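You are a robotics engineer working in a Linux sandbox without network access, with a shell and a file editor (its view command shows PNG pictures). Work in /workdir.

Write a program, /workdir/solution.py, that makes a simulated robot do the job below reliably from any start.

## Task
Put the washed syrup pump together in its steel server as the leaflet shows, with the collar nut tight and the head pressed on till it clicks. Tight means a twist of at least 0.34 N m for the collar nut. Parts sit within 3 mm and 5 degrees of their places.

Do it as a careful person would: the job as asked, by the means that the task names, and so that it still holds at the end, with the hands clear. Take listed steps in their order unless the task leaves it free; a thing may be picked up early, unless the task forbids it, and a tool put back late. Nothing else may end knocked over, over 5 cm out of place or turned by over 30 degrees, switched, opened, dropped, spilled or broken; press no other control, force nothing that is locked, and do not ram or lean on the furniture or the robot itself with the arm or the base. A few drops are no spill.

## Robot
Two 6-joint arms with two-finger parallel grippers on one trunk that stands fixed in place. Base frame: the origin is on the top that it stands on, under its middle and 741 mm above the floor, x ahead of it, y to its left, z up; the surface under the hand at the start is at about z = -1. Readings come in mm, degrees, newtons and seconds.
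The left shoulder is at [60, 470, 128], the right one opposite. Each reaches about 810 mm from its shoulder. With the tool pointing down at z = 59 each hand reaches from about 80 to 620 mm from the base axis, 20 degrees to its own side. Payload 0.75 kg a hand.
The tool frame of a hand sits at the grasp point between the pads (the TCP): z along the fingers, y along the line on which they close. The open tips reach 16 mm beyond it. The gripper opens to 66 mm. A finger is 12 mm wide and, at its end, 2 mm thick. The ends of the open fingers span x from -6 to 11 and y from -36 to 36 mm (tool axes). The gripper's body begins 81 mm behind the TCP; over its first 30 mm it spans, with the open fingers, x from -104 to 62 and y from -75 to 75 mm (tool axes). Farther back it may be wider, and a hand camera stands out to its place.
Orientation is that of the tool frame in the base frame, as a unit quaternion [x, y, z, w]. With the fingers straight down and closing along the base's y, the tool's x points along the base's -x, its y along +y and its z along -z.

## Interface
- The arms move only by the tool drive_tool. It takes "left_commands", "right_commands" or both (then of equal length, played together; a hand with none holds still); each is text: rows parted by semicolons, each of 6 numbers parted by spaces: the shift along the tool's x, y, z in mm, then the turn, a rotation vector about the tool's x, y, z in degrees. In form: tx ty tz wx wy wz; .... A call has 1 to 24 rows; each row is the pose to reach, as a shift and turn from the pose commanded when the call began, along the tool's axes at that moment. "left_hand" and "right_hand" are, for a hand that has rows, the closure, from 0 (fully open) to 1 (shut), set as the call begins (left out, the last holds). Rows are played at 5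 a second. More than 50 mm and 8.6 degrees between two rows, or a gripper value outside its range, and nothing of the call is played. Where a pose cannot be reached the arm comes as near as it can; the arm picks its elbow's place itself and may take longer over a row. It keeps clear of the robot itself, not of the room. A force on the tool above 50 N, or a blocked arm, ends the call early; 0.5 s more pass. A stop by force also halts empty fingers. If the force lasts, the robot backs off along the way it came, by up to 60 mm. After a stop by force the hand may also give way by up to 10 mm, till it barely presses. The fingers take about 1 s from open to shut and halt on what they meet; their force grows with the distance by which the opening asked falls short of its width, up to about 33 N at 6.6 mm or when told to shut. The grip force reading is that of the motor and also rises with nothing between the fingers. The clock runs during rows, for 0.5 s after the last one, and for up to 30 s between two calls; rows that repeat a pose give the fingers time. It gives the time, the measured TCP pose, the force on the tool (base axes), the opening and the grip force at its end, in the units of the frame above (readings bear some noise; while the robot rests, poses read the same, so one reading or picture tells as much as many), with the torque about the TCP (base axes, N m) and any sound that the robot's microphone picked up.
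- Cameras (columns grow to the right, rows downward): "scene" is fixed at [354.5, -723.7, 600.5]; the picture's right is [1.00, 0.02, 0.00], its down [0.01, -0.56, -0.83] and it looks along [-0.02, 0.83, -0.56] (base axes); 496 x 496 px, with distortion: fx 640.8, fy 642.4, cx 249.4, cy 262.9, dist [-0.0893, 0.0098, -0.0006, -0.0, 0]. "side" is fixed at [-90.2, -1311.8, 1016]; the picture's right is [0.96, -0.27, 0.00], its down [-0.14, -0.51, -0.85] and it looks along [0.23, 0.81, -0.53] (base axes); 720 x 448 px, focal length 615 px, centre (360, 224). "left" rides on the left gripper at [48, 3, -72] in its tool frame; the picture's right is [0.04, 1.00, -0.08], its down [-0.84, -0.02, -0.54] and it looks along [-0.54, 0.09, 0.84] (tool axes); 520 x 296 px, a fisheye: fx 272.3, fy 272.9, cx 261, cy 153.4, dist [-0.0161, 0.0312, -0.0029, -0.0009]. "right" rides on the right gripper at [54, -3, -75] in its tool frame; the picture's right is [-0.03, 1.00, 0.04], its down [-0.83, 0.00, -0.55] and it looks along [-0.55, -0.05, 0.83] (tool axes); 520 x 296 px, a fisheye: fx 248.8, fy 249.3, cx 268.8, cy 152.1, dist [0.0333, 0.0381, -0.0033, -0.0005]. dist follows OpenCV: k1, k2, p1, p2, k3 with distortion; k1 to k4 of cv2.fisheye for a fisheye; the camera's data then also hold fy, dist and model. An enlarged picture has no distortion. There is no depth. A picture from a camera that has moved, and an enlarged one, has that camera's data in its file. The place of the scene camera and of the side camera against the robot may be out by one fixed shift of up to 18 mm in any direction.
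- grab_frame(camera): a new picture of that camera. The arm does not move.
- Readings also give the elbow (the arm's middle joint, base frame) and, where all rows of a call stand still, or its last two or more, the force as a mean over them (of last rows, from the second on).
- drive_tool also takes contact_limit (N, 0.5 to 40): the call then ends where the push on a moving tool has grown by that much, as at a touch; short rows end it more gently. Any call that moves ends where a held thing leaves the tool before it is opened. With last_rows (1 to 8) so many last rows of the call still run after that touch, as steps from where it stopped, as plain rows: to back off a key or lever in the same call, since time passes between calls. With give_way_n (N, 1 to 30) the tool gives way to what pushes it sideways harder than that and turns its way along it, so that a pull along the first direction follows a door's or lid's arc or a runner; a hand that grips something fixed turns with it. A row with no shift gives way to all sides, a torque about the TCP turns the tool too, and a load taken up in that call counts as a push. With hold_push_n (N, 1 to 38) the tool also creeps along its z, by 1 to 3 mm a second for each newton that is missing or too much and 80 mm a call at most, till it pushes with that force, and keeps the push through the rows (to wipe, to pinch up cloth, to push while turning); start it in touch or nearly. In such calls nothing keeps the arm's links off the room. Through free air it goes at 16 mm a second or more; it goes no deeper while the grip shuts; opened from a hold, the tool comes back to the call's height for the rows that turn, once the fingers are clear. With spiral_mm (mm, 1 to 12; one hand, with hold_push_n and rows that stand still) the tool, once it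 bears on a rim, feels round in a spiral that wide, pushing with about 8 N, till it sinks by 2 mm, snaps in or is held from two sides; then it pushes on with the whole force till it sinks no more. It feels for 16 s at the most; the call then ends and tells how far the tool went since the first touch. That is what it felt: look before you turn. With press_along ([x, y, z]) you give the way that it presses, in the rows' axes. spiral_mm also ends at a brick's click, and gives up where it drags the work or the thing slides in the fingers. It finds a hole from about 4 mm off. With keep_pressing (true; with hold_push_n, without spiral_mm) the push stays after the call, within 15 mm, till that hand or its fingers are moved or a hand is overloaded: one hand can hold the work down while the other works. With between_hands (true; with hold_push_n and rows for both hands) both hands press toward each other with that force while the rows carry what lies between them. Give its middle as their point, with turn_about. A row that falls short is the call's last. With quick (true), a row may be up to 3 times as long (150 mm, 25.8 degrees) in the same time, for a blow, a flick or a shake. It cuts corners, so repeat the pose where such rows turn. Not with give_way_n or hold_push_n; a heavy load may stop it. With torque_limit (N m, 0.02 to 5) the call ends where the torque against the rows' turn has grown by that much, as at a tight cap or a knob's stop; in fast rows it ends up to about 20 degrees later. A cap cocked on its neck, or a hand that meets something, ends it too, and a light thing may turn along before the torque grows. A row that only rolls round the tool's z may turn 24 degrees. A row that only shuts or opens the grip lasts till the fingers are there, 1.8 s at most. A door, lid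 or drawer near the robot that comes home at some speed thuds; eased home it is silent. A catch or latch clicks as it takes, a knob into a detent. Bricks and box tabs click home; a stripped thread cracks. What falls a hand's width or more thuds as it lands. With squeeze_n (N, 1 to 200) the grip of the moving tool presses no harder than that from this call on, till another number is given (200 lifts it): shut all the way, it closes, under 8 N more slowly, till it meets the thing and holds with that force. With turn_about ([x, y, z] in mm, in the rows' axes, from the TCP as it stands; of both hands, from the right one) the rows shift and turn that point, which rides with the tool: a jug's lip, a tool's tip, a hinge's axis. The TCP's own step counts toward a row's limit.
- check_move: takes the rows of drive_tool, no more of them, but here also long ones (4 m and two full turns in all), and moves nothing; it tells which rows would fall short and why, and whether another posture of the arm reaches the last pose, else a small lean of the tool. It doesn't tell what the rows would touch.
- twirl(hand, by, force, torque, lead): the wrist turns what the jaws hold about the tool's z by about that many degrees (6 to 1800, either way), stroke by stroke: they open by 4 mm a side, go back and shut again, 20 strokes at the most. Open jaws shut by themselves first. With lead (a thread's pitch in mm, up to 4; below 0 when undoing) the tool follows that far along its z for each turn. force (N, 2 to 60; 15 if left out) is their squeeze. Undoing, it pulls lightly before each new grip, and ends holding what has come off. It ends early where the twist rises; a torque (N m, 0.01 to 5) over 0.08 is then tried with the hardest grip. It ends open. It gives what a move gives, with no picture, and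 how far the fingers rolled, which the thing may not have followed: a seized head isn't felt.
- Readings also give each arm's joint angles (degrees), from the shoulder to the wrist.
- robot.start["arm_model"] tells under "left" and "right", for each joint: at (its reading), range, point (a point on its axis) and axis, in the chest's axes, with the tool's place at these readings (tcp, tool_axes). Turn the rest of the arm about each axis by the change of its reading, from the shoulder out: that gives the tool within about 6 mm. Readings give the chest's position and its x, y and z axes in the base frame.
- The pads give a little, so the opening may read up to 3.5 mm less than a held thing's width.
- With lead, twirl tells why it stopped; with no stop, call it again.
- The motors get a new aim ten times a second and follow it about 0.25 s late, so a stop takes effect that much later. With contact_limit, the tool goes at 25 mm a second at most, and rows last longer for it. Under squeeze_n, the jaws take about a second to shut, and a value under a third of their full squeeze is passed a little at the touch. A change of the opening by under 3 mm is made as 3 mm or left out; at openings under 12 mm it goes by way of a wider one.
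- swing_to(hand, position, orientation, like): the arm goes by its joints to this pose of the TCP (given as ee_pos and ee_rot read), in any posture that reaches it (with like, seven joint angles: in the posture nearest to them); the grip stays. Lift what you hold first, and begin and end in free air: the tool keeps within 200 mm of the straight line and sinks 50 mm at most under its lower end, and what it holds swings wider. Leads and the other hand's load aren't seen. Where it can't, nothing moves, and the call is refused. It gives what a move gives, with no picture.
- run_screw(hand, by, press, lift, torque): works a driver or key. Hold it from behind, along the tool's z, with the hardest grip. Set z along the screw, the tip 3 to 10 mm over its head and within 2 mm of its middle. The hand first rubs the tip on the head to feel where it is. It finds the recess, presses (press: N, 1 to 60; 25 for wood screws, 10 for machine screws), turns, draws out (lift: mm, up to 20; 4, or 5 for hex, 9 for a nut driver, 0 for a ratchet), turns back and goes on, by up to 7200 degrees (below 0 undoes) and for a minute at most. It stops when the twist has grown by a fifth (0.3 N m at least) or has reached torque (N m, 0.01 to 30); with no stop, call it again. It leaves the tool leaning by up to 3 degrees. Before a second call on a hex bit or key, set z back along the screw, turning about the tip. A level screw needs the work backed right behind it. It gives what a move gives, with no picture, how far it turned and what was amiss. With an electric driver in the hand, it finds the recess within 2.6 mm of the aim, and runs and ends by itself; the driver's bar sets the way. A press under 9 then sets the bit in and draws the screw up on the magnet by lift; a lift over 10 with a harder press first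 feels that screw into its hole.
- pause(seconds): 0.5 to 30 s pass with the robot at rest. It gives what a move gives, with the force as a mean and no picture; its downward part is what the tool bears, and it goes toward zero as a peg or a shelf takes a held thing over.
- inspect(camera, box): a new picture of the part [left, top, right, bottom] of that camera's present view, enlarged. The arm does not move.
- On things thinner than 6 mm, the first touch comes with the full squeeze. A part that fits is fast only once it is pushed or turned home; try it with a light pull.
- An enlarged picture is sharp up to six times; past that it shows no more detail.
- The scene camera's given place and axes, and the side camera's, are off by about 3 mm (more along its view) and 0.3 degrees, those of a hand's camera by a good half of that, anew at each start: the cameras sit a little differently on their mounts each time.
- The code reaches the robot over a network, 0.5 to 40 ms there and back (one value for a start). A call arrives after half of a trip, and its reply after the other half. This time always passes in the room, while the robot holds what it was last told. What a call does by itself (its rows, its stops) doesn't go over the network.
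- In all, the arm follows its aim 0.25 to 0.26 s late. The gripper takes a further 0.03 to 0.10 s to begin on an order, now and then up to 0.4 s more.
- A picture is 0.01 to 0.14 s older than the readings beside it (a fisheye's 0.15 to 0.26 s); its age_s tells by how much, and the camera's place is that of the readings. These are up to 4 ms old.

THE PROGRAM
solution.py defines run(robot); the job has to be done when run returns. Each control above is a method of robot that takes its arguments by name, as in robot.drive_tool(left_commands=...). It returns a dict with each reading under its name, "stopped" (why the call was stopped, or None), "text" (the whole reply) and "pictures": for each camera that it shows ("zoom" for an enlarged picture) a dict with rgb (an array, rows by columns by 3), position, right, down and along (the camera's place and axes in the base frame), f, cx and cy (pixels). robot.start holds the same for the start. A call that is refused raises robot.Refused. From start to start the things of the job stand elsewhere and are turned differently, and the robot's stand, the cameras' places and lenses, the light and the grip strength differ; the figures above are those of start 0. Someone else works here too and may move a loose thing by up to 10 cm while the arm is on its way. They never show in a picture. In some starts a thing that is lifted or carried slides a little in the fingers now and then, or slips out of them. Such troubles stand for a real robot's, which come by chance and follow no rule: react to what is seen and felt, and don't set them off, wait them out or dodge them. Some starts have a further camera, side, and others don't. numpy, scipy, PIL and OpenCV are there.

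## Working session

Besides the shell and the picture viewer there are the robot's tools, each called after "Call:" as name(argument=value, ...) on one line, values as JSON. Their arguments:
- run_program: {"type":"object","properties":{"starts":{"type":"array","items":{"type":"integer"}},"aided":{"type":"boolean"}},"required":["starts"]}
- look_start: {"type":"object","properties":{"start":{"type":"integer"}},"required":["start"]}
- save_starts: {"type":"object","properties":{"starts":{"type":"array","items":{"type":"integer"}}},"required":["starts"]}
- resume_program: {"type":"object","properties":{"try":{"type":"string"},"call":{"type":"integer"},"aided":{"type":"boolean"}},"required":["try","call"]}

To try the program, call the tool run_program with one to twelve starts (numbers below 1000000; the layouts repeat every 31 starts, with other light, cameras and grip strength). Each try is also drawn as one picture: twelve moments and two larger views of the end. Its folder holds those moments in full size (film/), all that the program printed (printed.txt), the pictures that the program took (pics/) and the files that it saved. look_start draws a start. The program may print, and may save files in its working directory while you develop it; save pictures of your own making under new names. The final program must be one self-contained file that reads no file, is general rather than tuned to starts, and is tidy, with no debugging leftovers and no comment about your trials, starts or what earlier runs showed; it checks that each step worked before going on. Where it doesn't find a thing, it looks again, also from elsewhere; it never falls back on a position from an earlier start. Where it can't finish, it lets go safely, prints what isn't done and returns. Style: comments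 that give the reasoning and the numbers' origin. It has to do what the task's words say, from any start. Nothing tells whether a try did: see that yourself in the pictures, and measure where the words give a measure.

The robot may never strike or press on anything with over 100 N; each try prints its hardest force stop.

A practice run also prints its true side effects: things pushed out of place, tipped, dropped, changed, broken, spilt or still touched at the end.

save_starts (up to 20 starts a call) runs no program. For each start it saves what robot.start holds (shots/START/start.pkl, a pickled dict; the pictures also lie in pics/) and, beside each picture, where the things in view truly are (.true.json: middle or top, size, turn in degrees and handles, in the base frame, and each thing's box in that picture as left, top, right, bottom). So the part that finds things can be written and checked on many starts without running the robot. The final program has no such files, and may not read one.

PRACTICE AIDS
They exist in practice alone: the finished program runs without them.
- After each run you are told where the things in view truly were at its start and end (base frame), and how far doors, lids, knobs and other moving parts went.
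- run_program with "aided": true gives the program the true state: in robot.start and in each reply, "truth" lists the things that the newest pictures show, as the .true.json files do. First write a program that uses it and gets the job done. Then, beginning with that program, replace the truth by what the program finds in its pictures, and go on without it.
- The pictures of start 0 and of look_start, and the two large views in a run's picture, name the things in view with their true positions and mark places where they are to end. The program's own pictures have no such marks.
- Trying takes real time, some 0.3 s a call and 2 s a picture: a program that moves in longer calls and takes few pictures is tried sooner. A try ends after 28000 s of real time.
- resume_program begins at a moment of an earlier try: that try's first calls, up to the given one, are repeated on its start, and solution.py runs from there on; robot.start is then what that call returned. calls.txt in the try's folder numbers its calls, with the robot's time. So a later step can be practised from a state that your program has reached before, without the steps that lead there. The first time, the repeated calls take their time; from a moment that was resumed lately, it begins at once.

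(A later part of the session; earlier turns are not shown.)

```bash
cd /workdir && sed -n 516,660p src/p7_job.py; cat src/p6_find.py
```

```text
    def tighten(self, arm):
        """Run the nut down its thread of about three turns, and twist it tight.

        The reading holds the wrist's friction too, about 0.1 N m, and 0.08 more is kept as a margin.
        Where the server turns along before that, the margin comes down step by step.
        """
        came, came_yaw, easy, wanted = arm.pose, arm.yaw, [0.1], self.TIGHT + 0.18
        lean, first, last = self.plan.stroke(arm.hand)
        for _ in range(int(7 * 360 / (first - last))):
            self.regrip_nut(arm, first, lean)
            if self.run_down(arm, first - last, easy):   # the joints' friction can end a stroke too
                self.regrip_nut(arm, min(first, (first + last) / 2 + 20), lean)
                if self.nut_nearly_home():
                    if self.twist_home(arm, wanted):
                        self.fastened.add("nut")
                        break
                    wanted = max(wanted - 0.02, self.TIGHT + np.median(easy) + 0.03)
        self.swing_open(arm, came_yaw)
        arm.glide(frame(came[:3, :3], arm.pose[:3, 3] + 5 * UP))

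    # ----- the head -----

    def clicked(self, arm):
        if any("snap" in sound or "click" in sound for sound in arm.heard):
            self.fastened.add("head")
        return "head" in self.fastened

    def press_head(self, arm):
        """Push the held head on till it clicks, then centre it, since the plunger has play."""
        goal = self.aim("head", self.plan.head_place() - 5 * UP, arm.yaw)
        if not self.clicked(arm):
            arm.press(goal, 33, lambda: self.clicked(arm))
            arm.relax()
        self.check_grip(arm, "head")
        self.eyes.see_all(self.eyes.view(arm.hand).picture)
        if self.clicked(arm):
            place = np.r_[self.plan.head_place()[:2], self.scene.pose("head")[2, 3] - 0.5]
            arm.glide(self.aim("head", place, arm.yaw), free=False)

    def press_on_top(self, name, arm):
        """Where the pads slide before a part is home, press it with the fingertips.

        They stand 13 mm apart, so that they bear on the hollow plunger's rim.
        """
        scene, outward = self.scene, heading(self.scene.pose(name)[:3, 3] - SHOULDER[arm.hand])

        def touch(lean, above):
            axes = pointing_down(outward, lean)
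            return frame(axes, scene.points(name, (shape_of(name).height + above) * UP) - axes @ (PAD_X, 0, TIP_Z))

        lean = min(self.plan.LEANS, key=lambda lean: self.plan.strain(arm.hand, [touch(lean, 25)]) + lean / 20)
        arm.grip(13)
        self.travel(arm, touch(lean, 25))
        self.behold(arm, name)
        arm.glide(touch(lean, 6), step=10)
        arm.settle(touch(lean, 4), (PAD_X, 0, TIP_Z), np.array([1, 1, 2, 3, 3, 5.0]))
        way, awaited = scene.relative(name)[2, 3] - SEATS[name].rest, name == "head" and not self.clicked(arm)
        arm.press(touch(lean, -way - 8), 36, lambda: awaited and self.clicked(arm))
        arm.relax()
        if name == "head":
            self.clicked(arm)
        scene.put(name, SEATS[name].parent, shifted(scene.relative(name), -way * UP), [0.5, 0.5, 3, 1.2, 1.2, 2])
        scene.shaken()
        self.rise(arm, touch(lean, 0)[2, 3])
        arm.grip(FULL_OPENING)

    # ----- the whole -----

    def recover(self, trouble):
        """Get the hand clear after a trouble, and bring the map up to date."""
        scene, arm = self.scene, self.arm
        arm.relax()
        arm.play([arm.command] * 4)   # time for the fingers to shut, if the part has left them
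        name = scene.held_by(arm.hand)
        if name and self.entered(name) and (name in STICKING or not self.holds(arm, name)):
            self.left_in_seat(name)   # a pull on what sticks would lift the pump out
        elif name and not self.holds(arm, name):
            scene.forget(name)
        if not scene.held_by(arm.hand):
            arm.grip(min(FULL_OPENING, arm.opening + 18 * (not isinstance(trouble, Bump))))
        self.rise(arm, scene.table, 50)
        if isinstance(trouble, Bump):
            self.need("server")
        elif isinstance(trouble, Lost) and scene.parent.get(trouble.name) not in HANDS:
            self.need(trouble.name)

    def install(self, name):
        if not self.seated(name):
            self.fetch(name)
            self.seat(name, self.arm)
        self.check_seat(name)
        if not self.seated(name):
            raise Trouble(f"the {name} does not sit right")

    def persist(self, step, *arguments):
        """Do a step, and after a trouble again from where things stand then."""
        trouble = None
        for _ in range(self.ATTEMPTS):
            try:
                if trouble:
                    self.recover(trouble)
                return step(*arguments)
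            except Trouble as new:
                trouble = new
        raise GiveUp(trouble)

    def leave(self):
        """Stand what is still in the hand on the table, unless it is in its seat, and park."""
        arm, name = self.arm, self.scene.held_by(self.arm.hand)
        arm.relax()
        if name and not self.entered(name):
            self.set_down(name, arm)
        else:
            self.scene.forget(name)
            arm.grip(min(FULL_OPENING, arm.opening + 18))
            self.rise(arm, self.scene.table, 60)
        self.park(arm)


def run(robot):
    job, todo = Job(robot), list(PARTS[1:])
    try:
        job.persist(job.survey)
        while todo:
            job.persist(job.install, todo[0])
            todo.pop(0)
    except Exception as trouble:   # whatever ends the job, the hand still has to let go
        print(f"Not done: {', '.join(todo)} ({trouble}).")
    try:
        job.leave()
    except (Trouble, robot.Refused) as trouble:
        print(f"The hand is not parked ({trouble}).")


# ---------------------------------------------------------------------------------------------
# Looking: finding the parts, and what else stands on the table
# ---------------------------------------------------------------------------------------------

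# Each shape's colour, and points of it that show that colour however it is turned.
LOOKS = {
    "server": ("dark", circle(30, 97, 8)), "closed": ("plain", circle(45, 100, 12)),
    "lid": ("plain", circle(45, 10, 12)), "cylinder": ("plain", np.linspace(10 * UP, 95 * UP, 8)),
    "ball": ("busy", circle(3, 6.35, 6)), "spring": ("busy", np.vstack([circle(8, 12, 5), circle(8, 32, 5)])),
    "plunger": ("plain", np.linspace(5 * UP, 95 * UP, 8)), "nut": ("dark", circle(19, 22, 8)),
    "ring": ("red", circle(11, 12, 8)), "head": ("orange", circle(14, 28, 8)),
}
# Plain parts come first: they correct the camera's place, and their pixels need no other explanation.
PLAIN_PARTS = ("server", "head", "ring", "nut", "lid", "cylinder", "plunger")
FAINT_PARTS = ("spring", "inlet ball", "outlet ball")


class View:
    """A whole picture of a camera, with its pixels sorted by colour.

    Colours count against the green table's own, which takes out the camera's cast.
    """

    def __init__(self, scene, picture, table_tone=None):
        self.scene, self.picture = scene, picture
        blurred = cv2.GaussianBlur(picture.rgb.astype(np.float32), (0, 0), 1.0)
        red, green, blue = np.log(blurred + 4).transpose(2, 0, 1)
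        tones = np.dstack([red - green, blue - green, green])
        self.table_tone = self.commonest_green(tones) if table_tone is None else table_tone
        redder, bluer, lighter = (tones - self.table_tone).transpose(2, 0, 1)
        # Grey and white things are about 0.12 redder than the table. Mirrors show by contrast alone.
        contrast = cv2.morphologyEx(green, cv2.MORPH_GRADIENT, np.ones((3, 3)))
        self.table = ((abs(redder) < 0.055) & (abs(bluer) < 0.08) & (lighter > -0.7) & (contrast < 0.09)
                      & (blurred.min(axis=2) < 240))
        plain = ~self.table & (abs(redder - 0.1) < 0.22) & (abs(bluer - 0.05) < 0.3)
        self.colours = {"plain": plain, "dark": plain & (lighter < -0.2), "pale": plain & (lighter > -0.3),
                        "busy": plain & (contrast > 0.06), "red": (redder > 0.35) & (bluer > -0.3),
                        "orange": (redder > 0.18) & (bluer < -0.1)}

    def commonest_green(self, tones):
        points = table_grid((100, -400), (450, 400), 8, self.scene.table).reshape(-1, 3)
        pixels = self.pixels(points[~self.scene.hidden(self.picture, points)])
        tones = self.picture.lookup(tones, pixels[self.picture.holds(pixels)])
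        return np.median(tones[tones[:, 0] <= np.percentile(tones[:, 0], 60)], axis=0)

    def pixels(self, points):
        return self.picture.project(apply(inverse(self.scene.eye(self.picture)), points))

    def shows(self, mask, points):
        pixels = self.pixels(points)
        return self.picture.holds(pixels, 1) & self.picture.lookup(mask, pixels)

    def likely_spots(self, name, mask, body, around):
        """Free spots on the table at which these points of a part's body would show in the mask."""
        scene, shape = self.scene, shape_of(name)
        spots = table_grid((50, -640), (700, 640), np.clip(shape.radius / 8, 1.5, 4), scene.table).reshape(-1, 3)
        spots = spots[self.shows(mask, spots + body[0]) | self.shows(mask, spots + body[len(body) // 2])]
        spots = spots[self.shows(mask, spots[:, None] + body).mean(axis=1) > 0.6]
        for other, parent in scene.parent.items():
            if parent == "table" and other != name:
                apart = norm(spots - scene.pose(other)[:3, 3], axis=1)
                spots = spots[apart > 0.9 * (shape.girth + shape_of(other).girth)]
        # A part printed on a leaflet has no table round it.
        spots = spots[self.shows(self.table, spots[:, None] + around).mean(axis=1) > 0.15]
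        return spots[~scene.hidden(self.picture, spots + body.mean(axis=0), scene.stack(name))]

    def outline_scores(self, shape, spots, pose):
        """For a part in this pose at each of some nearby spots, how much of its outline lies on edges."""
        scale, eye, middle = self.scene.scale, self.scene.eye(self.picture), spots.mean(axis=0)
        points, tangents, _ = shape.edges(apply(inverse(pose), eye[:3, 3] - middle) / scale)
        every = slice(None, None, len(points) // 60 + 1)
        points, tangents = apply(pose, scale * points[every]), tangents[every] @ pose[:3, :3].T
        normals = self.picture.normals(apply(inverse(eye), middle + points), tangents @ eye[:3, :3])
        pixels = self.picture.project(apply(inverse(eye), spots[:, None] + points))
        return (self.picture.holds(pixels)
                * np.exp(-0.5 * (self.picture.edge_distance(pixels, normals) / 1.5) ** 2)).mean(axis=1)

    def best_poses(self, shape, candidates):
        """The four likeliest (score, pose) from candidates: a pose, its spots and how well their colours suit."""
        found, best = [], []
        for pose, spots, merit in candidates:
            tiles = np.floor(spots[:, :2] / 60) @ (1, 100)   # within a tile the same edges show
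            for tile in np.unique(tiles):
                near = spots[tiles == tile]
                scores = 0.4 * merit[tiles == tile] + 0.6 * self.outline_scores(shape, near, pose)
                found += [(scores[k], shifted(pose, near[k])) for k in np.argsort(-scores)[:40] if scores[k] > 0.55]
        for score, pose in sorted(found, key=lambda pair: -pair[0]):
            if len(best) < 4 and all(norm((pose - other)[:3, 3]) > 2 * shape.girth for _, other in best):
                best.append((score, pose))
        return best

    def merit(self, mask, spots, body, around):
        """For a part at each spot, how much of its body shows in the mask, and how much round it is table."""
        return (self.shows(mask, spots[:, None] + body).mean(axis=1)
                + self.shows(self.table, spots[:, None] + around).mean(axis=1)) / 2

    def standing(self, name):
        """Where a part seems to stand."""
        kind = "closed" if len(self.scene.stack(name)) > 1 else name.split()[-1]
        shape, mask, body = SHAPES[kind], self.colours[LOOKS[kind][0]], self.scene.scale * LOOKS[kind][1]
        around = circle(shape.girth + 8, 0, 16)
        spots = self.likely_spots(name, mask, body, around)
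        merit = self.merit(mask, spots, body, around)
        yaws = range(0, shape.period, 5) if shape.period and name in PLAIN_PARTS else [0]
        return self.best_poses(shape, [(frame(rot_z(yaw)), spots, merit) for yaw in yaws])

    def lying(self, name, clutter):
        """Where a part seems to lie on its side. The bulk of the other things is left out, since some look like it."""
        shape, mask, rest = SHAPES[name], self.colours[LOOKS[name][0]], toppled(name, self.scene.scale)
        beside = [(0, side * (shape.girth + 6), z) for side in (1, -1) for z in np.linspace(0, shape.height, 6)]
        middle = circle(shape.girth / 2, TOPPLED[name][1], 8)
        spots = self.likely_spots(name, mask, middle, circle(shape.height / 2 + 8, 0, 16))
        spots, candidates = spots[clutter.distance(spots) > -10], []
        for yaw in range(0, 360, 6):
            pose = frame(rot_z(yaw)) @ rest
            merit = self.merit(mask, spots, apply(pose, LOOKS[name][1]), apply(pose, beside))
            candidates.append((pose, spots[merit > 0.68], merit[merit > 0.68]))
        return self.best_poses(shape, candidates)


def widened(cells, steps):
    """A mask grown by that many cells, or shrunk if they are below zero."""
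    if steps < 0:
        return ~widened(~cells, -steps)
    return cv2.distanceTransform(np.uint8(~cells), cv2.DIST_L2, 5) <= steps


class Relief:
    """The height of all that stands on the table besides the pump's parts."""

    CELL, LOW, HIGH = 5.0, (0, -760), (860, 760)
    SMALL, TALL = 110, 295   # no other thing, and no leaflet, is higher
    SLANT = 17.0             # a leaflet's face leans back by this much

    def __init__(self, scene, views):
        self.grid = grid = table_grid(self.LOW, self.HIGH, self.CELL, scene.table)
        bare = np.any([view.shows(view.table, grid) for view in views], axis=0)
        covered, pale = np.zeros_like(bare), np.zeros(bare.shape)
        for view in views:
            explained = widened(scene.hidden(view.picture, grid.reshape(-1, 3)).reshape(bare.shape), 2.5)
            covered |= view.shows(~view.table, grid) & ~explained & ~bare
            # Glare makes a coloured thing pale in a view or two, so pale takes 2 in 5 views.
            mask = view.colours["pale"]
            pale += ~explained * (0.6 * view.shows(mask, grid) - 0.4 * view.shows(~mask, grid))
        covered &= widened(widened(covered, -1), 1.5)   # specks are deep shadow
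        # A thing is no higher than the lowest line of sight that passes over it to the table.
        levels = np.arange(self.CELL, self.SMALL + 1, self.CELL)
        columns = grid[covered][:, None] + levels[:, None] * UP
        clear = np.any([view.shows(view.table, columns) for view in views], axis=0)
        clear[:, -1] = True
        self.heights = np.zeros(bare.shape)
        self.heights[covered] = levels[clear.argmax(axis=1)]
        # Only a leaflet covers a pale patch 150 mm wide. Its corners lie 21 cells from that core.
        core = widened(widened(widened((pale > 0) & ~bare, 4), -4) & ~bare, -15) & (grid[..., 0] > 350)
        self.raise_leaflets(widened(core, 24) & widened(widened(~bare, -1.5), 2.5) & ~bare, bare)
        self.clear(scene)

    def raise_leaflets(self, cells, bare):
        """They stand upright all round, but slant back from a straight side of over 300 mm."""
        points, border = self.grid[cells], self.grid[cells & np.roll(bare, 1, axis=0)]
        heights = np.full(len(points), float(self.TALL))
        for _ in range(3):
            sides = []
            for yaw in np.arange(-70, 70, 0.5):
                depths = border @ rot_z(yaw)[:, 0]
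                on_line = abs(depths[:, None] - depths) < self.CELL
                sides += [(row.sum(), yaw, row) for row in on_line[np.argsort(on_line.sum(axis=1))[-1:]]]
            if not sides:
                break
            _, yaw, on_line = max(sides, key=lambda side: side[0])
            side, local = border[on_line] @ rot_z(yaw), points @ rot_z(yaw)
            border = border[~on_line]
            if len(np.unique(side[:, 1] // 10)) > 30:
                depths = local[:, 0] - side[:, 0].mean() + self.CELL
                behind = (depths > -self.CELL) & (abs(local[:, 1, None] - side[:, 1]).min(axis=1) < 30)
                heights[behind] = np.clip(depths[behind] / np.tan(np.radians(self.SLANT)), 10, heights[behind])
        self.heights[cells] = heights

    def clear(self, scene):
        """Leave out the parts that are known by now, and work out the distances."""
        for name, parent in scene.parent.items():
            if parent == "table":
                local = apply(inverse(scene.pose(name)), self.grid.reshape(-1, 3)) / scene.scale
                gaps = np.min([shape_of(name).distance(local + z * UP) for z in (8, 20)], axis=0)
                self.heights[gaps.reshape(self.heights.shape) < 9] = 0
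        solid = self.heights[..., None] > np.arange(0, self.TALL + 70, self.CELL)
        self.field = self.CELL * np.where(solid, 0.5 - distance_transform_edt(solid),
                                          distance_transform_edt(~solid) - 0.5).astype(np.float32)

    def distance(self, points):
        return map_coordinates(self.field, ((points - self.grid[0, 0]) / self.CELL).T, order=1, mode="nearest")


class Eyes:
    """Takes the pictures and feeds them to the filter."""

    def __init__(self, robot, scene):
        self.robot, self.scene, self.table_tones = robot, scene, {}
        self.lenses = {camera: Picture(camera, data) for camera, data in robot.start["pictures"].items()}
        for hand in HANDS:
            scene.see(self.lenses[hand], hand)   # the fingers tell how the camera sits on its bracket

    def view(self, camera):
        data = self.robot.grab_frame(camera=camera)["pictures"][camera]
        view = View(self.scene, Picture(camera, data, self.scene.q.get(camera)), self.table_tones.get(camera))
        self.table_tones[camera] = view.table_tone
        return view

    def zoom(self, camera, points, margin=8):
        """An enlarged picture that holds these points, or None if the camera does not see them."""
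        lens = self.lenses[camera]
        pixels = lens.project(apply(inverse(self.scene.eye(lens)), points))
        pixels = pixels[lens.holds(pixels, -25)]
        if not len(pixels):
            return None
        middle = (pixels.min(axis=0) + pixels.max(axis=0)) / 2
        half = max(np.ptp(pixels, axis=0).max() / 2 + margin, lens.size[0] / 12)   # sharp up to six times
        low, high = np.maximum(middle - half, 0), np.minimum(middle + half, lens.size)
        reply = self.robot.inspect(camera=camera, box=[int(v) for v in (*low, *high)])
        return Picture(camera, reply["pictures"]["zoom"])

    def skin(self, *names):
        return np.vstack([self.scene.points(name, shape_of(name).skin) for name in names])

    def top_seen(self, hand, pose, name):
        """How many edge samples of a part's top the hand's camera would see from a pose."""
        scene, lens, now = self.scene, self.lenses[hand], self.scene.q[hand]
        scene.q[hand] = scene.joints_at(hand, pose)
        points = apply(scene.eye(lens), scene.samples(lens, name, scene.state)[1])
        scene.q[hand] = now
        return np.sum(points[:, 2] > self.skin(name)[:, 2].max() - 5)

    def doubt_grip(self, name, times=1.0):
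        """A held part may slide between the pads and turn about their axis."""
        middle = pinched(name, self.scene.relative(name))
        self.scene.loosen(name, times * np.array([1.0, 0.1, 1.0, 0.7, 2.0, 1.0]), middle)

    def insist(self, picture, name):
        """Fit a part. If it is not quite where expected, allow for a knock or a slide."""
        scene, before = self.scene, self.scene.snapshot()
        fit = scene.see(picture, name)
        if fit.sure or fit.samples < 50:
            return fit
        first = scene.snapshot()
        scene.revert(before)
        if scene.parent[name] in HANDS:
            self.doubt_grip(name, 4)
        elif scene.parent[name] == "table":
            scene.loosen(name, [6, 6, 0, 0, 0, 10])
        else:
            scene.loosen(name, [1, 1, 5, 2, 2, 5])
            scene.shaken(4)
        scene.doubt_arm(picture.camera, 3)
        second = scene.see(picture, name)
        if second.sure:
            return second
        scene.revert(first)
        return fit

    def see_all(self, picture, named=()):
        """Fit the named parts and the plain ones that show as well, those with most edges first."""
        scene = self.scene
        counts = {name: len(scene.samples(picture, name, scene.state)[1])
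                  for name in scene.parent if name in PLAIN_PARTS or name in named}
        return {name: self.insist(picture, name) if name in named else scene.see(picture, name, surprise=3.5)
                for name in sorted(counts, key=lambda name: (name in FAINT_PARTS, -counts[name]))
                if counts[name] >= 40 or name in named}

    def look(self, camera, *names, points=None, margin=10):
        """Fit parts in an enlarged picture of them, or of these points."""
        picture = self.zoom(camera, self.skin(*names) if points is None else points, margin)
        return dict.fromkeys(names, Fit()) if picture is None else self.see_all(picture, names)

    def server_stays(self, fits):
        """Whether these fits leave the server where the map has it. All the parts in it have a say."""
        fits = [fits[name] for name in self.scene.stack("server") if name in fits and name in PLAIN_PARTS]
        samples = sum(fit.samples for fit in fits)
        return samples < 60 or sum(fit.share * fit.samples for fit in fits) > 0.42 * samples

    def stands_in(self, picture, name):
        """Whether a part surely shows. Of the server, the parts in it count too."""
        scene = self.scene
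        if name in PLAIN_PARTS:
            return any(scene.see(picture, part).sure for part in scene.stack(name) if part in PLAIN_PARTS)
        # A bolt's head looks like a ball, but has no table close round it.
        view = View(scene, picture, self.table_tones[picture.camera])
        return (scene.see(picture, name).sure
                and view.shows(view.table, scene.points(name, circle(shape_of(name).girth + 4, 6))).mean() > 0.2)

    def confirm(self, view, name, pose, anew):
        """Check a sighting in an enlarged picture, and keep it if it holds."""
        scene, picture, before = self.scene, view.picture, self.scene.snapshot()
        middle = scene.scale * shape_of(name).height / 2 * UP
        pixel = view.pixels(apply(pose, middle))
        twins = [other for other, parent in scene.parent.items()
                 if other != name and parent == "table" and shape_of(other) is shape_of(name)]
        if any(scene.sighted(picture, twin, pixel).surprise < 3 for twin in twins):
            return False
        if anew:
            if name == "server" and name in scene.parent:   # keep its sides as they were counted
                turned = heading(scene.pose(name)[:, 0]) - heading(pose[:, 0])
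                pose = pose @ frame(rot_z(turned - wrap(turned, 90)))
            propped = 3.0 * (tilt_of(pose) > 60)   # a toppled part may lie with one end on something low
            doubt = [150, 150, propped, propped, propped, 5 if name in PLAIN_PARTS else 12]
            scene.put(name, "table", shifted(pose, -scene.table * UP), doubt, middle)
        guess = scene.sighted(picture, name, pixel)
        if guess.surprise < 4:
            scene.state, scene.spread = guess.state, guess.spread
            enlarged = self.zoom(picture.camera, self.skin(name))
            if enlarged is not None and self.stands_in(enlarged, name):
                return True
        scene.revert(before)
        return False

    def search(self, view, missing):
        """Look for the missing parts, and strike those found off the list. The others correct the map."""
        scene = self.scene
        for name in (*PLAIN_PARTS, *FAINT_PARTS):
            if name in missing:
                if any(self.confirm(view, name, pose, True) for _, pose in view.standing(name)):
                    missing.remove(name)
            elif name in PLAIN_PARTS and scene.parent.get(name) == "table":
                if not view.picture.holds(scene.middle_in(view.picture, name)[0]):
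                    continue
                if scene.doubt_in(view.picture, name) < 4:
                    scene.see(view.picture, name)
                else:
                    any(self.confirm(view, name, pose, False) for _, pose in view.standing(name))
```

```bash
cd /workdir && cat src/p5_plan.py
```

```text
# ---------------------------------------------------------------------------------------------
# Planning: what is in the way, how to take a part, and how to get there
# ---------------------------------------------------------------------------------------------

def block_points(low, high, spacing=14):
    """Points on the faces of a box."""
    axes = [np.linspace(a, b, int((b - a) / spacing) + 2) for a, b in zip(low, high)]
    grid = np.array(list(itertools.product(*axes)))
    return grid[np.any((grid == low) | (grid == high), axis=1)]


BODY_POINTS = np.vstack([block_points(*block) for block in GRIPPER_BLOCKS])


def finger_points(opening):
    points = []
    for side in (1, -1):
        for low, high in itertools.pairwise(finger_corners(opening, side)):
            cuts = np.linspace(low, high, int((low[0, 2] - high[0, 2]) / 7) + 2)
            points += [*cuts, *(cuts + np.roll(cuts, 1, axis=1)) / 2]
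    return np.vstack(points)


class Unsurveyed:
    """Until the table has been seen, low things may stand anywhere and leaflets along its far side."""

    @staticmethod
    def distance(points):
        x, _, z = points.T
        return np.minimum(z - 110, np.maximum(440 - x, z - 285))


class Post:
    """An upright cylinder in the way."""

    def __init__(self, x, y, radius, top):
        self.middle, self.radius, self.top = np.array([x, y]), radius, top

    def distance(self, points):
        return np.maximum(norm(points[:, :2] - self.middle, axis=1) - self.radius, points[:, 2] - self.top)


class Grasp:
    """How a part is taken: across this width, with its axis at this height lying this far
    beyond the TCP, best at this lean of the tool, and with this squeeze. Lower down it may have a waist."""

    def __init__(self, width, height, depth, lean, force, waist=None):
        self.width, self.height, self.depth, self.lean, self.force = width, height, depth, lean, force
        self.waist = waist or width


GRASPS = {
    "server": Grasp(13.6, 84.0, 6.0, 10, 200),   # by a wall
    "lid": Grasp(43.4, 21.0, 9.0, 10, 200), "cylinder": Grasp(43.0, 95.5, 10.0, 15, 25, waist=35.3),
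    "ball": Grasp(12.7, 6.35, 12.0, 0, 15), "spring": Grasp(24.0, 35.0, 8.0, 15, 12),
    "plunger": Grasp(17.8, 91.0, 6.0, 15, 200), "nut": Grasp(54.6, 13.0, 9.0, 0, 200),
    "ring": Grasp(29.2, 7.0, 11.5, 5, 15), "head": Grasp(45.0, 21.5, 10.0, 10, 200),
}


class Seat:
    """Where a part goes. Its own height `lip` passes the top of the part `mouth`, lined up to
    within `slack`. It is let go with its foot at the height `release` on its parent, or where it
    meets the force, and comes to rest at the height `rest`."""

    def __init__(self, mouth, lip, parent, release, rest, force=10, slack=0.5):
        self.mouth, self.lip, self.parent = mouth, lip, parent
        self.release, self.rest, self.force, self.slack = release, rest, force, slack


SEATS = {
    "lid": Seat("server", 0, "server", 86.0, 90.7),
    "cylinder": Seat("lid", 0, "lid", -58.5, -62.2),
    "inlet ball": Seat("cylinder", 0, "cylinder", 101.0, 5.7, slack=1.5),
    "spring": Seat("cylinder", 0, "cylinder", 76.0, 12.0, slack=0.9),
    "plunger": Seat("cylinder", 0, "cylinder", 51.0, 54.4),
    "nut": Seat("plunger", 18, "lid", 27.0, 25.5),
    "ring": Seat("plunger", 0, "nut", 27.0, 22.4),
    "outlet ball": Seat("plunger", 0, "plunger", 104.0, 87.6, slack=0.9),
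    "head": Seat("plunger", 0, "plunger", 83.0, 88.0, force=12),
}
STICKING = ("plunger", "head")
SQUARED = ("lid", "head")   # these have to lie square to the server


def grasp_of(name):
    return GRASPS[name.split()[-1]]


def pinched(name, held):
    """The point of a held part's axis that lies between the pads."""
    return apply(inverse(held), (PAD_X, 0, grasp_of(name).depth)) * UP


class Planner:
    """Checks poses against the reach of the arms and against all that stands on the table."""

    LEANS = (0, 5, 10, 15, 20, 26, 32, 38)
    BACK_OFF = 45.0   # along the fingers: there the camera has the part in full view, and near

    def __init__(self, scene):
        self.scene = scene
        # The camera mast at the origin and the feet of the arms.
        self.fixtures = [Post(0, 0, 50, 1000), *(Post(*SHOULDER[hand][:2], 75, 100) for hand in HANDS)]
        self.clutter = Unsurveyed
        self.failed = []   # grips that went wrong: (place, hand, yaw)

    def distance(self, points, but=()):
        """From each point to the nearest thing, the table and things in the hands aside."""
        gap = np.full(len(points), 60.0)
        low, high = points.min(axis=0) - 60, points.max(axis=0) + 60
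        for name, parent in self.scene.parent.items():
            if name not in but and parent not in HANDS:
                pose, shape = self.scene.pose(name), shape_of(name)
                if np.all(pose[:3, 3] > low - 105) and np.all(pose[:3, 3] < high + 105):
                    gap = np.minimum(gap, shape.distance(apply(inverse(pose), points) / self.scene.scale))
        for thing in (*self.fixtures, self.clutter):
            gap = np.minimum(gap, thing.distance(points))
        return gap

    def room(self, hand, pose, opening, touching=(), load=None, doubt=6):
        """The least gap around gripper, forearm and load; the named parts do not count.

        What is far from the fingertips is known less well and counts as nearer by the doubt.
        """
        elbow, wrist, _ = arm_points(hand, joints_for(hand, pose))
        near = finger_points(opening) if load is None else np.vstack([finger_points(opening), load])
        body = apply(pose, BODY_POINTS)
        return min(self.distance(apply(pose, near), touching).min(),
                   self.distance(body, touching).min() - doubt, body[:, 2].min() - self.scene.table - 6,
                   self.distance(np.linspace(wrist, elbow, 8)).min() - 32 - doubt)

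    def strain(self, hand, poses, holding=None):
        """How awkward the poses are for the arm: 0 is easy, and beyond its range infinite."""
        q = np.array([self.scene.joints_at(hand, pose) for pose in poses])
        spare = np.minimum(q - JOINT_LOW, JOINT_HIGH - q).min()
        load = max(shoulder_load(joints, weight_of(holding)) for joints in q)
        if spare < 0 or load > 10.8:
            return np.inf
        return max(0, 1 - spare / 15) ** 2 + (abs(q[:, 3]).max() / 70) ** 2 + max(0, load - 9.3) ** 2

    def tool_at(self, name, place, axes):
        """The tool's pose when it holds the part upright with its foot at the place. Its tips stay off the table."""
        grasp = grasp_of(name)
        pose = frame(axes, place + grasp.height * self.scene.scale * UP - axes @ (PAD_X, 0, grasp.depth))
        tips = np.vstack([finger_corners(self.opening_for(name), side)[0] for side in (1, -1)])
        return shifted(pose, max(0, self.scene.table + 1.5 - apply(pose, tips)[:, 2].min()) * UP)

    def tool_on(self, name, axes, at):
        """The tool's pose for taking a part where it is, this far (in the part's axes) from the usual point."""
        up = grasp_of(name).height * UP
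        return self.tool_at(name, self.scene.points(name, at + up) - self.scene.scale * up, axes)

    def hold_on(self, name, axes, at):
        """The part's pose in the tool's frame once it is taken so."""
        return inverse(self.tool_on(name, axes, at)) @ self.scene.pose(name)

    def opening_for(self, name):
        return min(FULL_OPENING, grasp_of(name).width + 18)

    def pick_cost(self, hand, name, pose, doubt=6):
        """How hard it is to come to this pose with open fingers, and to lift a part from there."""
        back = shifted(pose, -self.BACK_OFF * pose[:3, 2])
        poses = [pose, nudged(pose, step_between(pose, back) / 2), back, shifted(pose, 40 * UP)]
        if not in_range(self.scene.joints_at(hand, pose)):
            return np.inf
        room = np.inf
        for pose in poses:
            room = min(room, self.room(hand, pose, self.opening_for(name), (name,), doubt=doubt))
            if room < 2:
                return np.inf
        return self.strain(hand, poses, name) + 6 / (room - 1)

    def entry_place(self, name, above=0.0):
        """Where a part's foot is when it is about to enter."""
        seat = SEATS[name]
        return self.scene.points(seat.mouth, shape_of(seat.mouth).height * UP) + (above - seat.lip) * UP

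    def release_place(self, name):
        return self.scene.points(SEATS[name].parent, SEATS[name].release * UP)

    def head_place(self):
        """Where the head's foot is in the finished pump, with the plunger upright."""
        rise = sum(SEATS[name].rest for name in ("cylinder", "plunger", "head"))
        return self.scene.pose("lid")[:3, 3] + self.scene.scale * rise * UP

    def place_cost(self, hand, name, yaw, lean):
        places = self.entry_place(name, 14 + SEATS[name].lip), self.release_place(name)
        poses = [self.tool_at(name, place, pointing_down(yaw, lean)) for place in places]
        cost = self.strain(hand, poses, name) if -15 < lean < 46 else np.inf   # or a push would tip it in the grip
        if cost < np.inf:
            room = min(self.room(hand, pose, self.opening_for(name), PARTS) for pose in poses)
            cost += np.inf if room < 5 else 6 / (room - 1)
        return cost

    def yaws(self, hand, place, step=15):
        return heading(place - SHOULDER[hand]) + np.arange(-120, 121, step)

    def approaches(self, hand, name, step, leans):
        """The tool axes and points that suit a part's shape, each with a cost for not being the best."""
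        pose, grasp = self.scene.pose(name), grasp_of(name)
        if tilt_of(pose) < 60:
            for yaw, lean in itertools.product(self.yaws(hand, pose[:3, 3], step), leans):
                if name != "head" or abs(wrap(heading(pose[:, 0]) - yaw, 180)) < 32:   # the spout between the fingers
                    yield pointing_down(yaw, lean), 0 * UP, ((lean - grasp.lean) / 22) ** 2
            return
        # Toppled, it is the easier to stand up the nearer its top it is held, and the more the tool leans
        # that way. The tool may also roll round it, as long as the upper fingertip gets past its axis.
        most = np.degrees(np.arcsin(2 * (TOPPLED[name][1] - 8) / self.opening_for(name)))
        for flip, lean, roll, down in itertools.product((0, 180), range(-30, 41, 10), np.linspace(-most, most, 5),
                                                        np.arange(0, grasp.height - 15, 24)):
            axes = turn(roll * pose[:3, 2]) @ pointing_down(heading(pose[:, 2]) + flip, lean if flip else -lean)
            yield axes, -down * UP, ((90 - lean) / 60) ** 2 + (roll / 25) ** 2 + down / 40

    def grips(self, name, tight=True):
        """All ways to take a part where it is: (cost, hand, axes, point), the best first.

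        In a tight corner the search gets finer and gives up the gripper's safety margin.
        """
        ways = []
        for step, leans, doubt in ((15, self.LEANS, 6), (4, range(-10, 45, 2), -2)):
            for hand in HANDS:
                for axes, at, cost in self.approaches(hand, name, step, leans):
                    pose = self.tool_on(name, axes, at)
                    cost += (self.pick_cost(hand, name, pose, doubt)
                             + (wrap(yaw_of(pose) - heading(pose[:3, 3] - SHOULDER[hand])) / 150) ** 2
                             + sum(2 for who, was in self.failed if who == hand
                                   and norm((pose - was)[:3, 3]) < 15 and abs(wrap(yaw_of(pose) - yaw_of(was))) < 20))
                    if cost < np.inf:
                        ways.append((cost, hand, axes, at))
            if ways or not tight:
                break
        return sorted(ways, key=lambda way: way[0])

    def grip_cost(self, name):
        """How hard it is to take a part with all margins kept; 10 if that cannot be done."""
        ways = self.grips(name, tight=False) if name in self.scene.parent else []
        return min([10] + [way[0] for way in ways])

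    def blocker(self, name):
        """Another loose part without which this one could be taken, or None."""
        before = self.scene.snapshot()
        for other in PARTS[1:]:
            if other != name and self.scene.parent.get(other) == "table":
                self.scene.forget(other)
                freed = self.grip_cost(name) < 10
                self.scene.revert(before)
                if freed:
                    return other
        return None

    def rehearse(self, names, shift):
        """How hard each of these parts will be to take at its turn, with the server shifted so."""
        scene, before, costs = self.scene, self.scene.snapshot(), {}
        scene.nominal["server"] = shifted(scene.nominal["server"], shift)
        for name, seat in SEATS.items():
            if name in names:
                costs[name] = self.grip_cost(name)
            scene.put(name, seat.parent, frame(position=seat.rest * UP), [0] * 6)
        scene.revert(before)
        return costs

    def wall_grip(self, shift):
        """The best way to drag the empty server: cost, hand, tool axes and the middle of the wall to hold.

        The leading wall is best, since the server then trails straight behind it.
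        """
        pose, ways = self.scene.pose("server"), []
        for hand, side, flip, lean in itertools.product(HANDS, range(0, 360, 90), (90, -90), self.LEANS):
            middle, axes = rot_z(side) @ (53.8, 0, 0), pointing_down(heading(pose[:, 0]) + side + flip, lean)
            place = self.scene.points("server", middle)
            cost = sum(self.pick_cost(hand, "server", self.tool_at("server", place + way, axes)) for way in (0, shift))
            cost += (lean / 25) ** 2 - 0.5 * unit(place - pose[:3, 3]) @ unit(shift)
            ways.append((cost, hand, axes, middle))
        return min(ways, key=lambda way: way[0])

    def server_shift(self):
        """How to shift the empty server if it shuts a part in, or None."""
        scene, place = self.scene, self.scene.pose("server")[:3, 3]
        near = [name for name in scene.parent if norm(scene.pose(name)[:3, 3] - place) < 260]
        now = self.rehearse(near, 0)
        shut_in = [name for name in now if now[name] == 10 and self.rehearse([name], 1000 * UP)[name] < 10]
        if not shut_in:
            return None
        skin = np.vstack([scene.points("server", SHAPES["server"].skin) + z * UP for z in (5, 20)])
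        least, shifts = min(12, self.distance(skin, ["server"]).min() - 1), [(sum(now.values()), None)]
        for shift in np.vstack([circle(radius, 0, 12) for radius in (30, 60, 90)]):
            if all(self.distance(skin + share * shift, ["server"]).min() > least for share in np.linspace(0.1, 1, 10)):
                # From 520 mm on, the nearer hand has to lean to reach the pump.
                far = max(0, min(norm((place + shift - SHOULDER[hand])[:2]) for hand in HANDS) - 520)
                cost = self.wall_grip(shift)[0] / 4 + (far / 50) ** 2 + norm(shift) / 150
                if cost < 10 and min(self.rehearse(shut_in, shift).values()) < 10:
                    shifts.append((cost + sum(self.rehearse(near, shift).values()), shift))
        return min(shifts, key=lambda pair: pair[0])[1]

    def place_yaw(self, hand, name, lean, twist):
        """The best yaw of the tool at the seat, with its cost. Twist is the part's yaw less the tool's."""
        server = self.scene.pose("server")
        outward = heading(server[:3, 3] - SHOULDER[hand])
        if name in SQUARED:
            yaws = outward + wrap(heading(server[:, 0]) - twist - outward + np.arange(0, 360, 90))
        else:
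            yaws = self.yaws(hand, server[:3, 3])
        return min((self.place_cost(hand, name, yaw, lean) + ((yaw - outward) / 100) ** 2, yaw) for yaw in yaws)

    def direct(self, name):
        """The best way for one hand to take a part and seat it, or None."""
        best, known = (np.inf, None), {}
        for cost, hand, *way in self.grips(name):
            if cost > best[0]:
                break
            hold = tuple(np.rint(lean_and_twist(self.hold_on(name, *way))) * (1, name in SQUARED))
            if (hand, hold) not in known:
                known[hand, hold] = self.place_yaw(hand, name, *hold)[0]
            best = min(best, (cost + known[hand, hold], (hand, *way)), key=lambda pair: pair[0])
        return best[1]

    def free_spots(self, name):
        """Places on the table with room for a part, those handiest for both arms first. With each
        come the points round it where something stands."""
        grid, shape = table_grid((40, -520), (660, 520), 4, self.scene.table), shape_of(name)
        gaps = np.min([self.distance(grid.reshape(-1, 3) + height * UP, (name,)) for height in (5, 20)], axis=0)
        free = gaps.reshape(grid.shape[:2]) > 3
        room = 4 * cv2.distanceTransform(np.uint8(free), cv2.DIST_L2, 5)
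        spots, spare = grid[::4, ::4].reshape(-1, 3), room[::4, ::4].ravel() - shape.girth
        farthest = np.max([norm((spots - SHOULDER[hand])[:, :2], axis=1) for hand in HANDS], axis=0)
        cost = np.maximum(farthest, 520) / 40 + 40 / np.maximum(spare, 1) + np.maximum(200 - spots[:, 0], 0) / 60
        usable = (spare > 7) & (spots[:, 0] > 125)
        for spot in spots[usable][np.argsort(cost[usable])]:
            yield spot, grid[~free][norm(grid[~free] - spot, axis=1) < max(shape.radius, shape.height / 2) + 20]

    def stand_for(self, hand, name, held):
        """Where on the table to put a part that is held so, to be seated from there; or None.

        A toppled part that this grip cannot stand up is laid where a better grip can be had.
        """
        scene, lean = self.scene, lean_and_twist(held)[0]

        def rated(spot, around, yaw, lying):
            rest = toppled(name, scene.scale, np.sign(lean)) if lying else np.eye(4)
            stand = frame(rot_z(yaw), (*spot[:2], 0)) @ rest
            pose = shifted(holder(held, stand), scene.table * UP)
            gap = shape_of(name).distance(apply(inverse(pose @ held), around + 10 * UP)).min(initial=20)
            if gap < 7:
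                return np.inf, stand
            outward = heading(spot - SHOULDER[hand])
            askew = wrap(heading(-stand[:, 2]) - outward) / 50 if lying else (yaw - outward) / 150
            return self.pick_cost(hand, name, pose) + 10 / gap + askew ** 2, stand

        before = scene.snapshot()
        try:
            for lying in (False, True) if name in TOPPLED and abs(lean) > 45 else (False,):
                for spot, around in itertools.islice(self.free_spots(name), 70):
                    least, stand = min((rated(spot, around, yaw, lying) for yaw in self.yaws(hand, spot)),
                                       key=lambda pair: pair[0])
                    scene.put(name, "table", holder(held, stand) @ held, [0] * 6)
                    if least < np.inf and (self.grip_cost(name) < 2.5 if lying else self.direct(name)):
                        return stand
        finally:
            scene.revert(before)
        return None

    def relay(self, name):
        """The best way to take a part that has to go by a free spot, or None."""
        tried = set()
        for _, hand, *way in self.grips(name):
            held = self.hold_on(name, *way)
            kind = hand, round(lean_and_twist(held)[0])
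            if kind not in tried and self.stand_for(hand, name, held) is not None:
                return hand, *way
            tried.add(kind)
        return None

    def viewpoint(self, hand, point, overhead):
        """A pose from which the hand's camera sees a point, aslant or from straight above; or None."""
        poses = []
        distances, leans = ((120, 150), (-12, -20)) if overhead else ((170, 200), (0, 12))
        for distance, lean, swing in itertools.product(distances, leans, range(-165, 166, 15)):
            axes = pointing_down(heading(point - SHOULDER[hand]) + swing, lean)
            eye = frame(axes) @ self.scene.mount[hand]
            pose = frame(axes, point + distance * (UP if overhead else -eye[:3, 2]) - eye[:3, 3])
            cost = self.strain(hand, [pose]) + abs(swing) / 150 + distance / 100
            if cost < np.inf and self.room(hand, pose, FULL_OPENING) > 12:
                poses.append((cost, pose))
        return min(poses, key=lambda pair: pair[0], default=(0, None))[1]

    def stroke(self, hand):
        """The least lean that lets the hand swing well round the nut, and the yaws from and to."""
        place, strokes = self.scene.pose("nut")[:3, 3], []
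        for lean in self.LEANS:
            def free(yaw):
                pose = self.tool_at("nut", place, pointing_down(yaw, lean))
                return self.strain(hand, [pose]) < 1.5 and self.room(hand, pose, FULL_OPENING, PARTS) > 8

            for is_free, yaws in itertools.groupby(self.yaws(hand, place), free):
                yaws = list(yaws)
                half = min(90, (yaws[-1] - yaws[0]) / 2)
                if is_free and half >= 15:
                    strokes.append((lean + 600 / half, lean, np.mean(yaws) + half, np.mean(yaws) - half))
        if not strokes:
            raise Trouble("no room to turn the nut")
        return min(strokes)[1:]

    def load_points(self, hand):
        name = self.scene.held_by(hand)
        return None if name is None else apply(self.scene.relative(name), self.scene.scale * shape_of(name).skin)

    def within_reach(self, hand, pose):
        """The pose, drawn in or pushed out as far as the arm's reach demands, and tilted as its wrist does."""
        outward = unit((pose[:3, 3] - SHOULDER[hand]) * (1, 1, 0))
        postures = (self.scene.joints_at(hand, shifted(pose, shift * outward))
                    for shift in sorted(range(-240, 241, 10), key=abs))
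        q = next((q for q in postures if in_range(q[:3])), self.scene.joints_at(hand, pose))
        return self.scene.tool(hand, np.clip(q, JOINT_LOW, JOINT_HIGH))

    def carry_cost(self, hand, pose):
        room = self.room(hand, pose, self.scene.opening[hand], load=self.load_points(hand))
        return min(self.strain(hand, [pose], self.scene.held_by(hand)), 10) + 30 / max(room, 1)

    def route(self, hand, goal):
        """Poses up, round the shoulder and down to the goal, no higher than needed."""
        start, load = self.scene.tool(hand), self.load_points(hand)
        opening = self.scene.opening[hand]
        wanted = min(22, *(self.room(hand, pose, opening, load=load) - 2 for pose in (start, goal)))
        best = (-np.inf, None)
        for height in np.arange(min(start[2, 3], goal[2, 3]), 430, 25):
            tops = [self.within_reach(hand, shifted(pose, max(0, height - pose[2, 3]) * UP)) for pose in (start, goal)]
            across = [self.within_reach(hand, pose) for pose in arc(hand, *tops)]
            legs = [between(start, tops[0], 30, 7), across, between(tops[1], goal, 30, 7)]
            gaps = [min(self.room(hand, pose, opening, load=load) for pose in leg) for leg in legs]
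            # The arm trails its rows and cuts corners, so the way across needs more room.
            lowest = min(apply(pose, finger_points(opening) if load is None else load)[:, 2].min() for pose in across)
            spare = min(gaps[0] - wanted, gaps[2] - wanted, gaps[1] - 22, lowest - self.scene.table - 35)
            best = max(best, (spare, legs), key=lambda pair: pair[0])
            if spare >= 0:
                break
        if best[0] < -14:
            raise NoWay(f"no clear way for the {hand} hand")
        return best[1]


def arc(hand, start, end):
    """Poses between two others as the joints turn evenly, at most about 38 mm and 7 degrees apart."""
    def poses(count):
        return [forward(hand, q) for q in np.linspace(joints_for(hand, start), joints_for(hand, end), count + 1)]

    steps = np.array([step_between(*pair) for pair in itertools.pairwise(poses(6))])
    return poses(int(6 * max(norm(steps[:, :3], axis=1).max() / 38, norm(steps[:, 3:], axis=1).max() / 7)) + 1)[1:]
```

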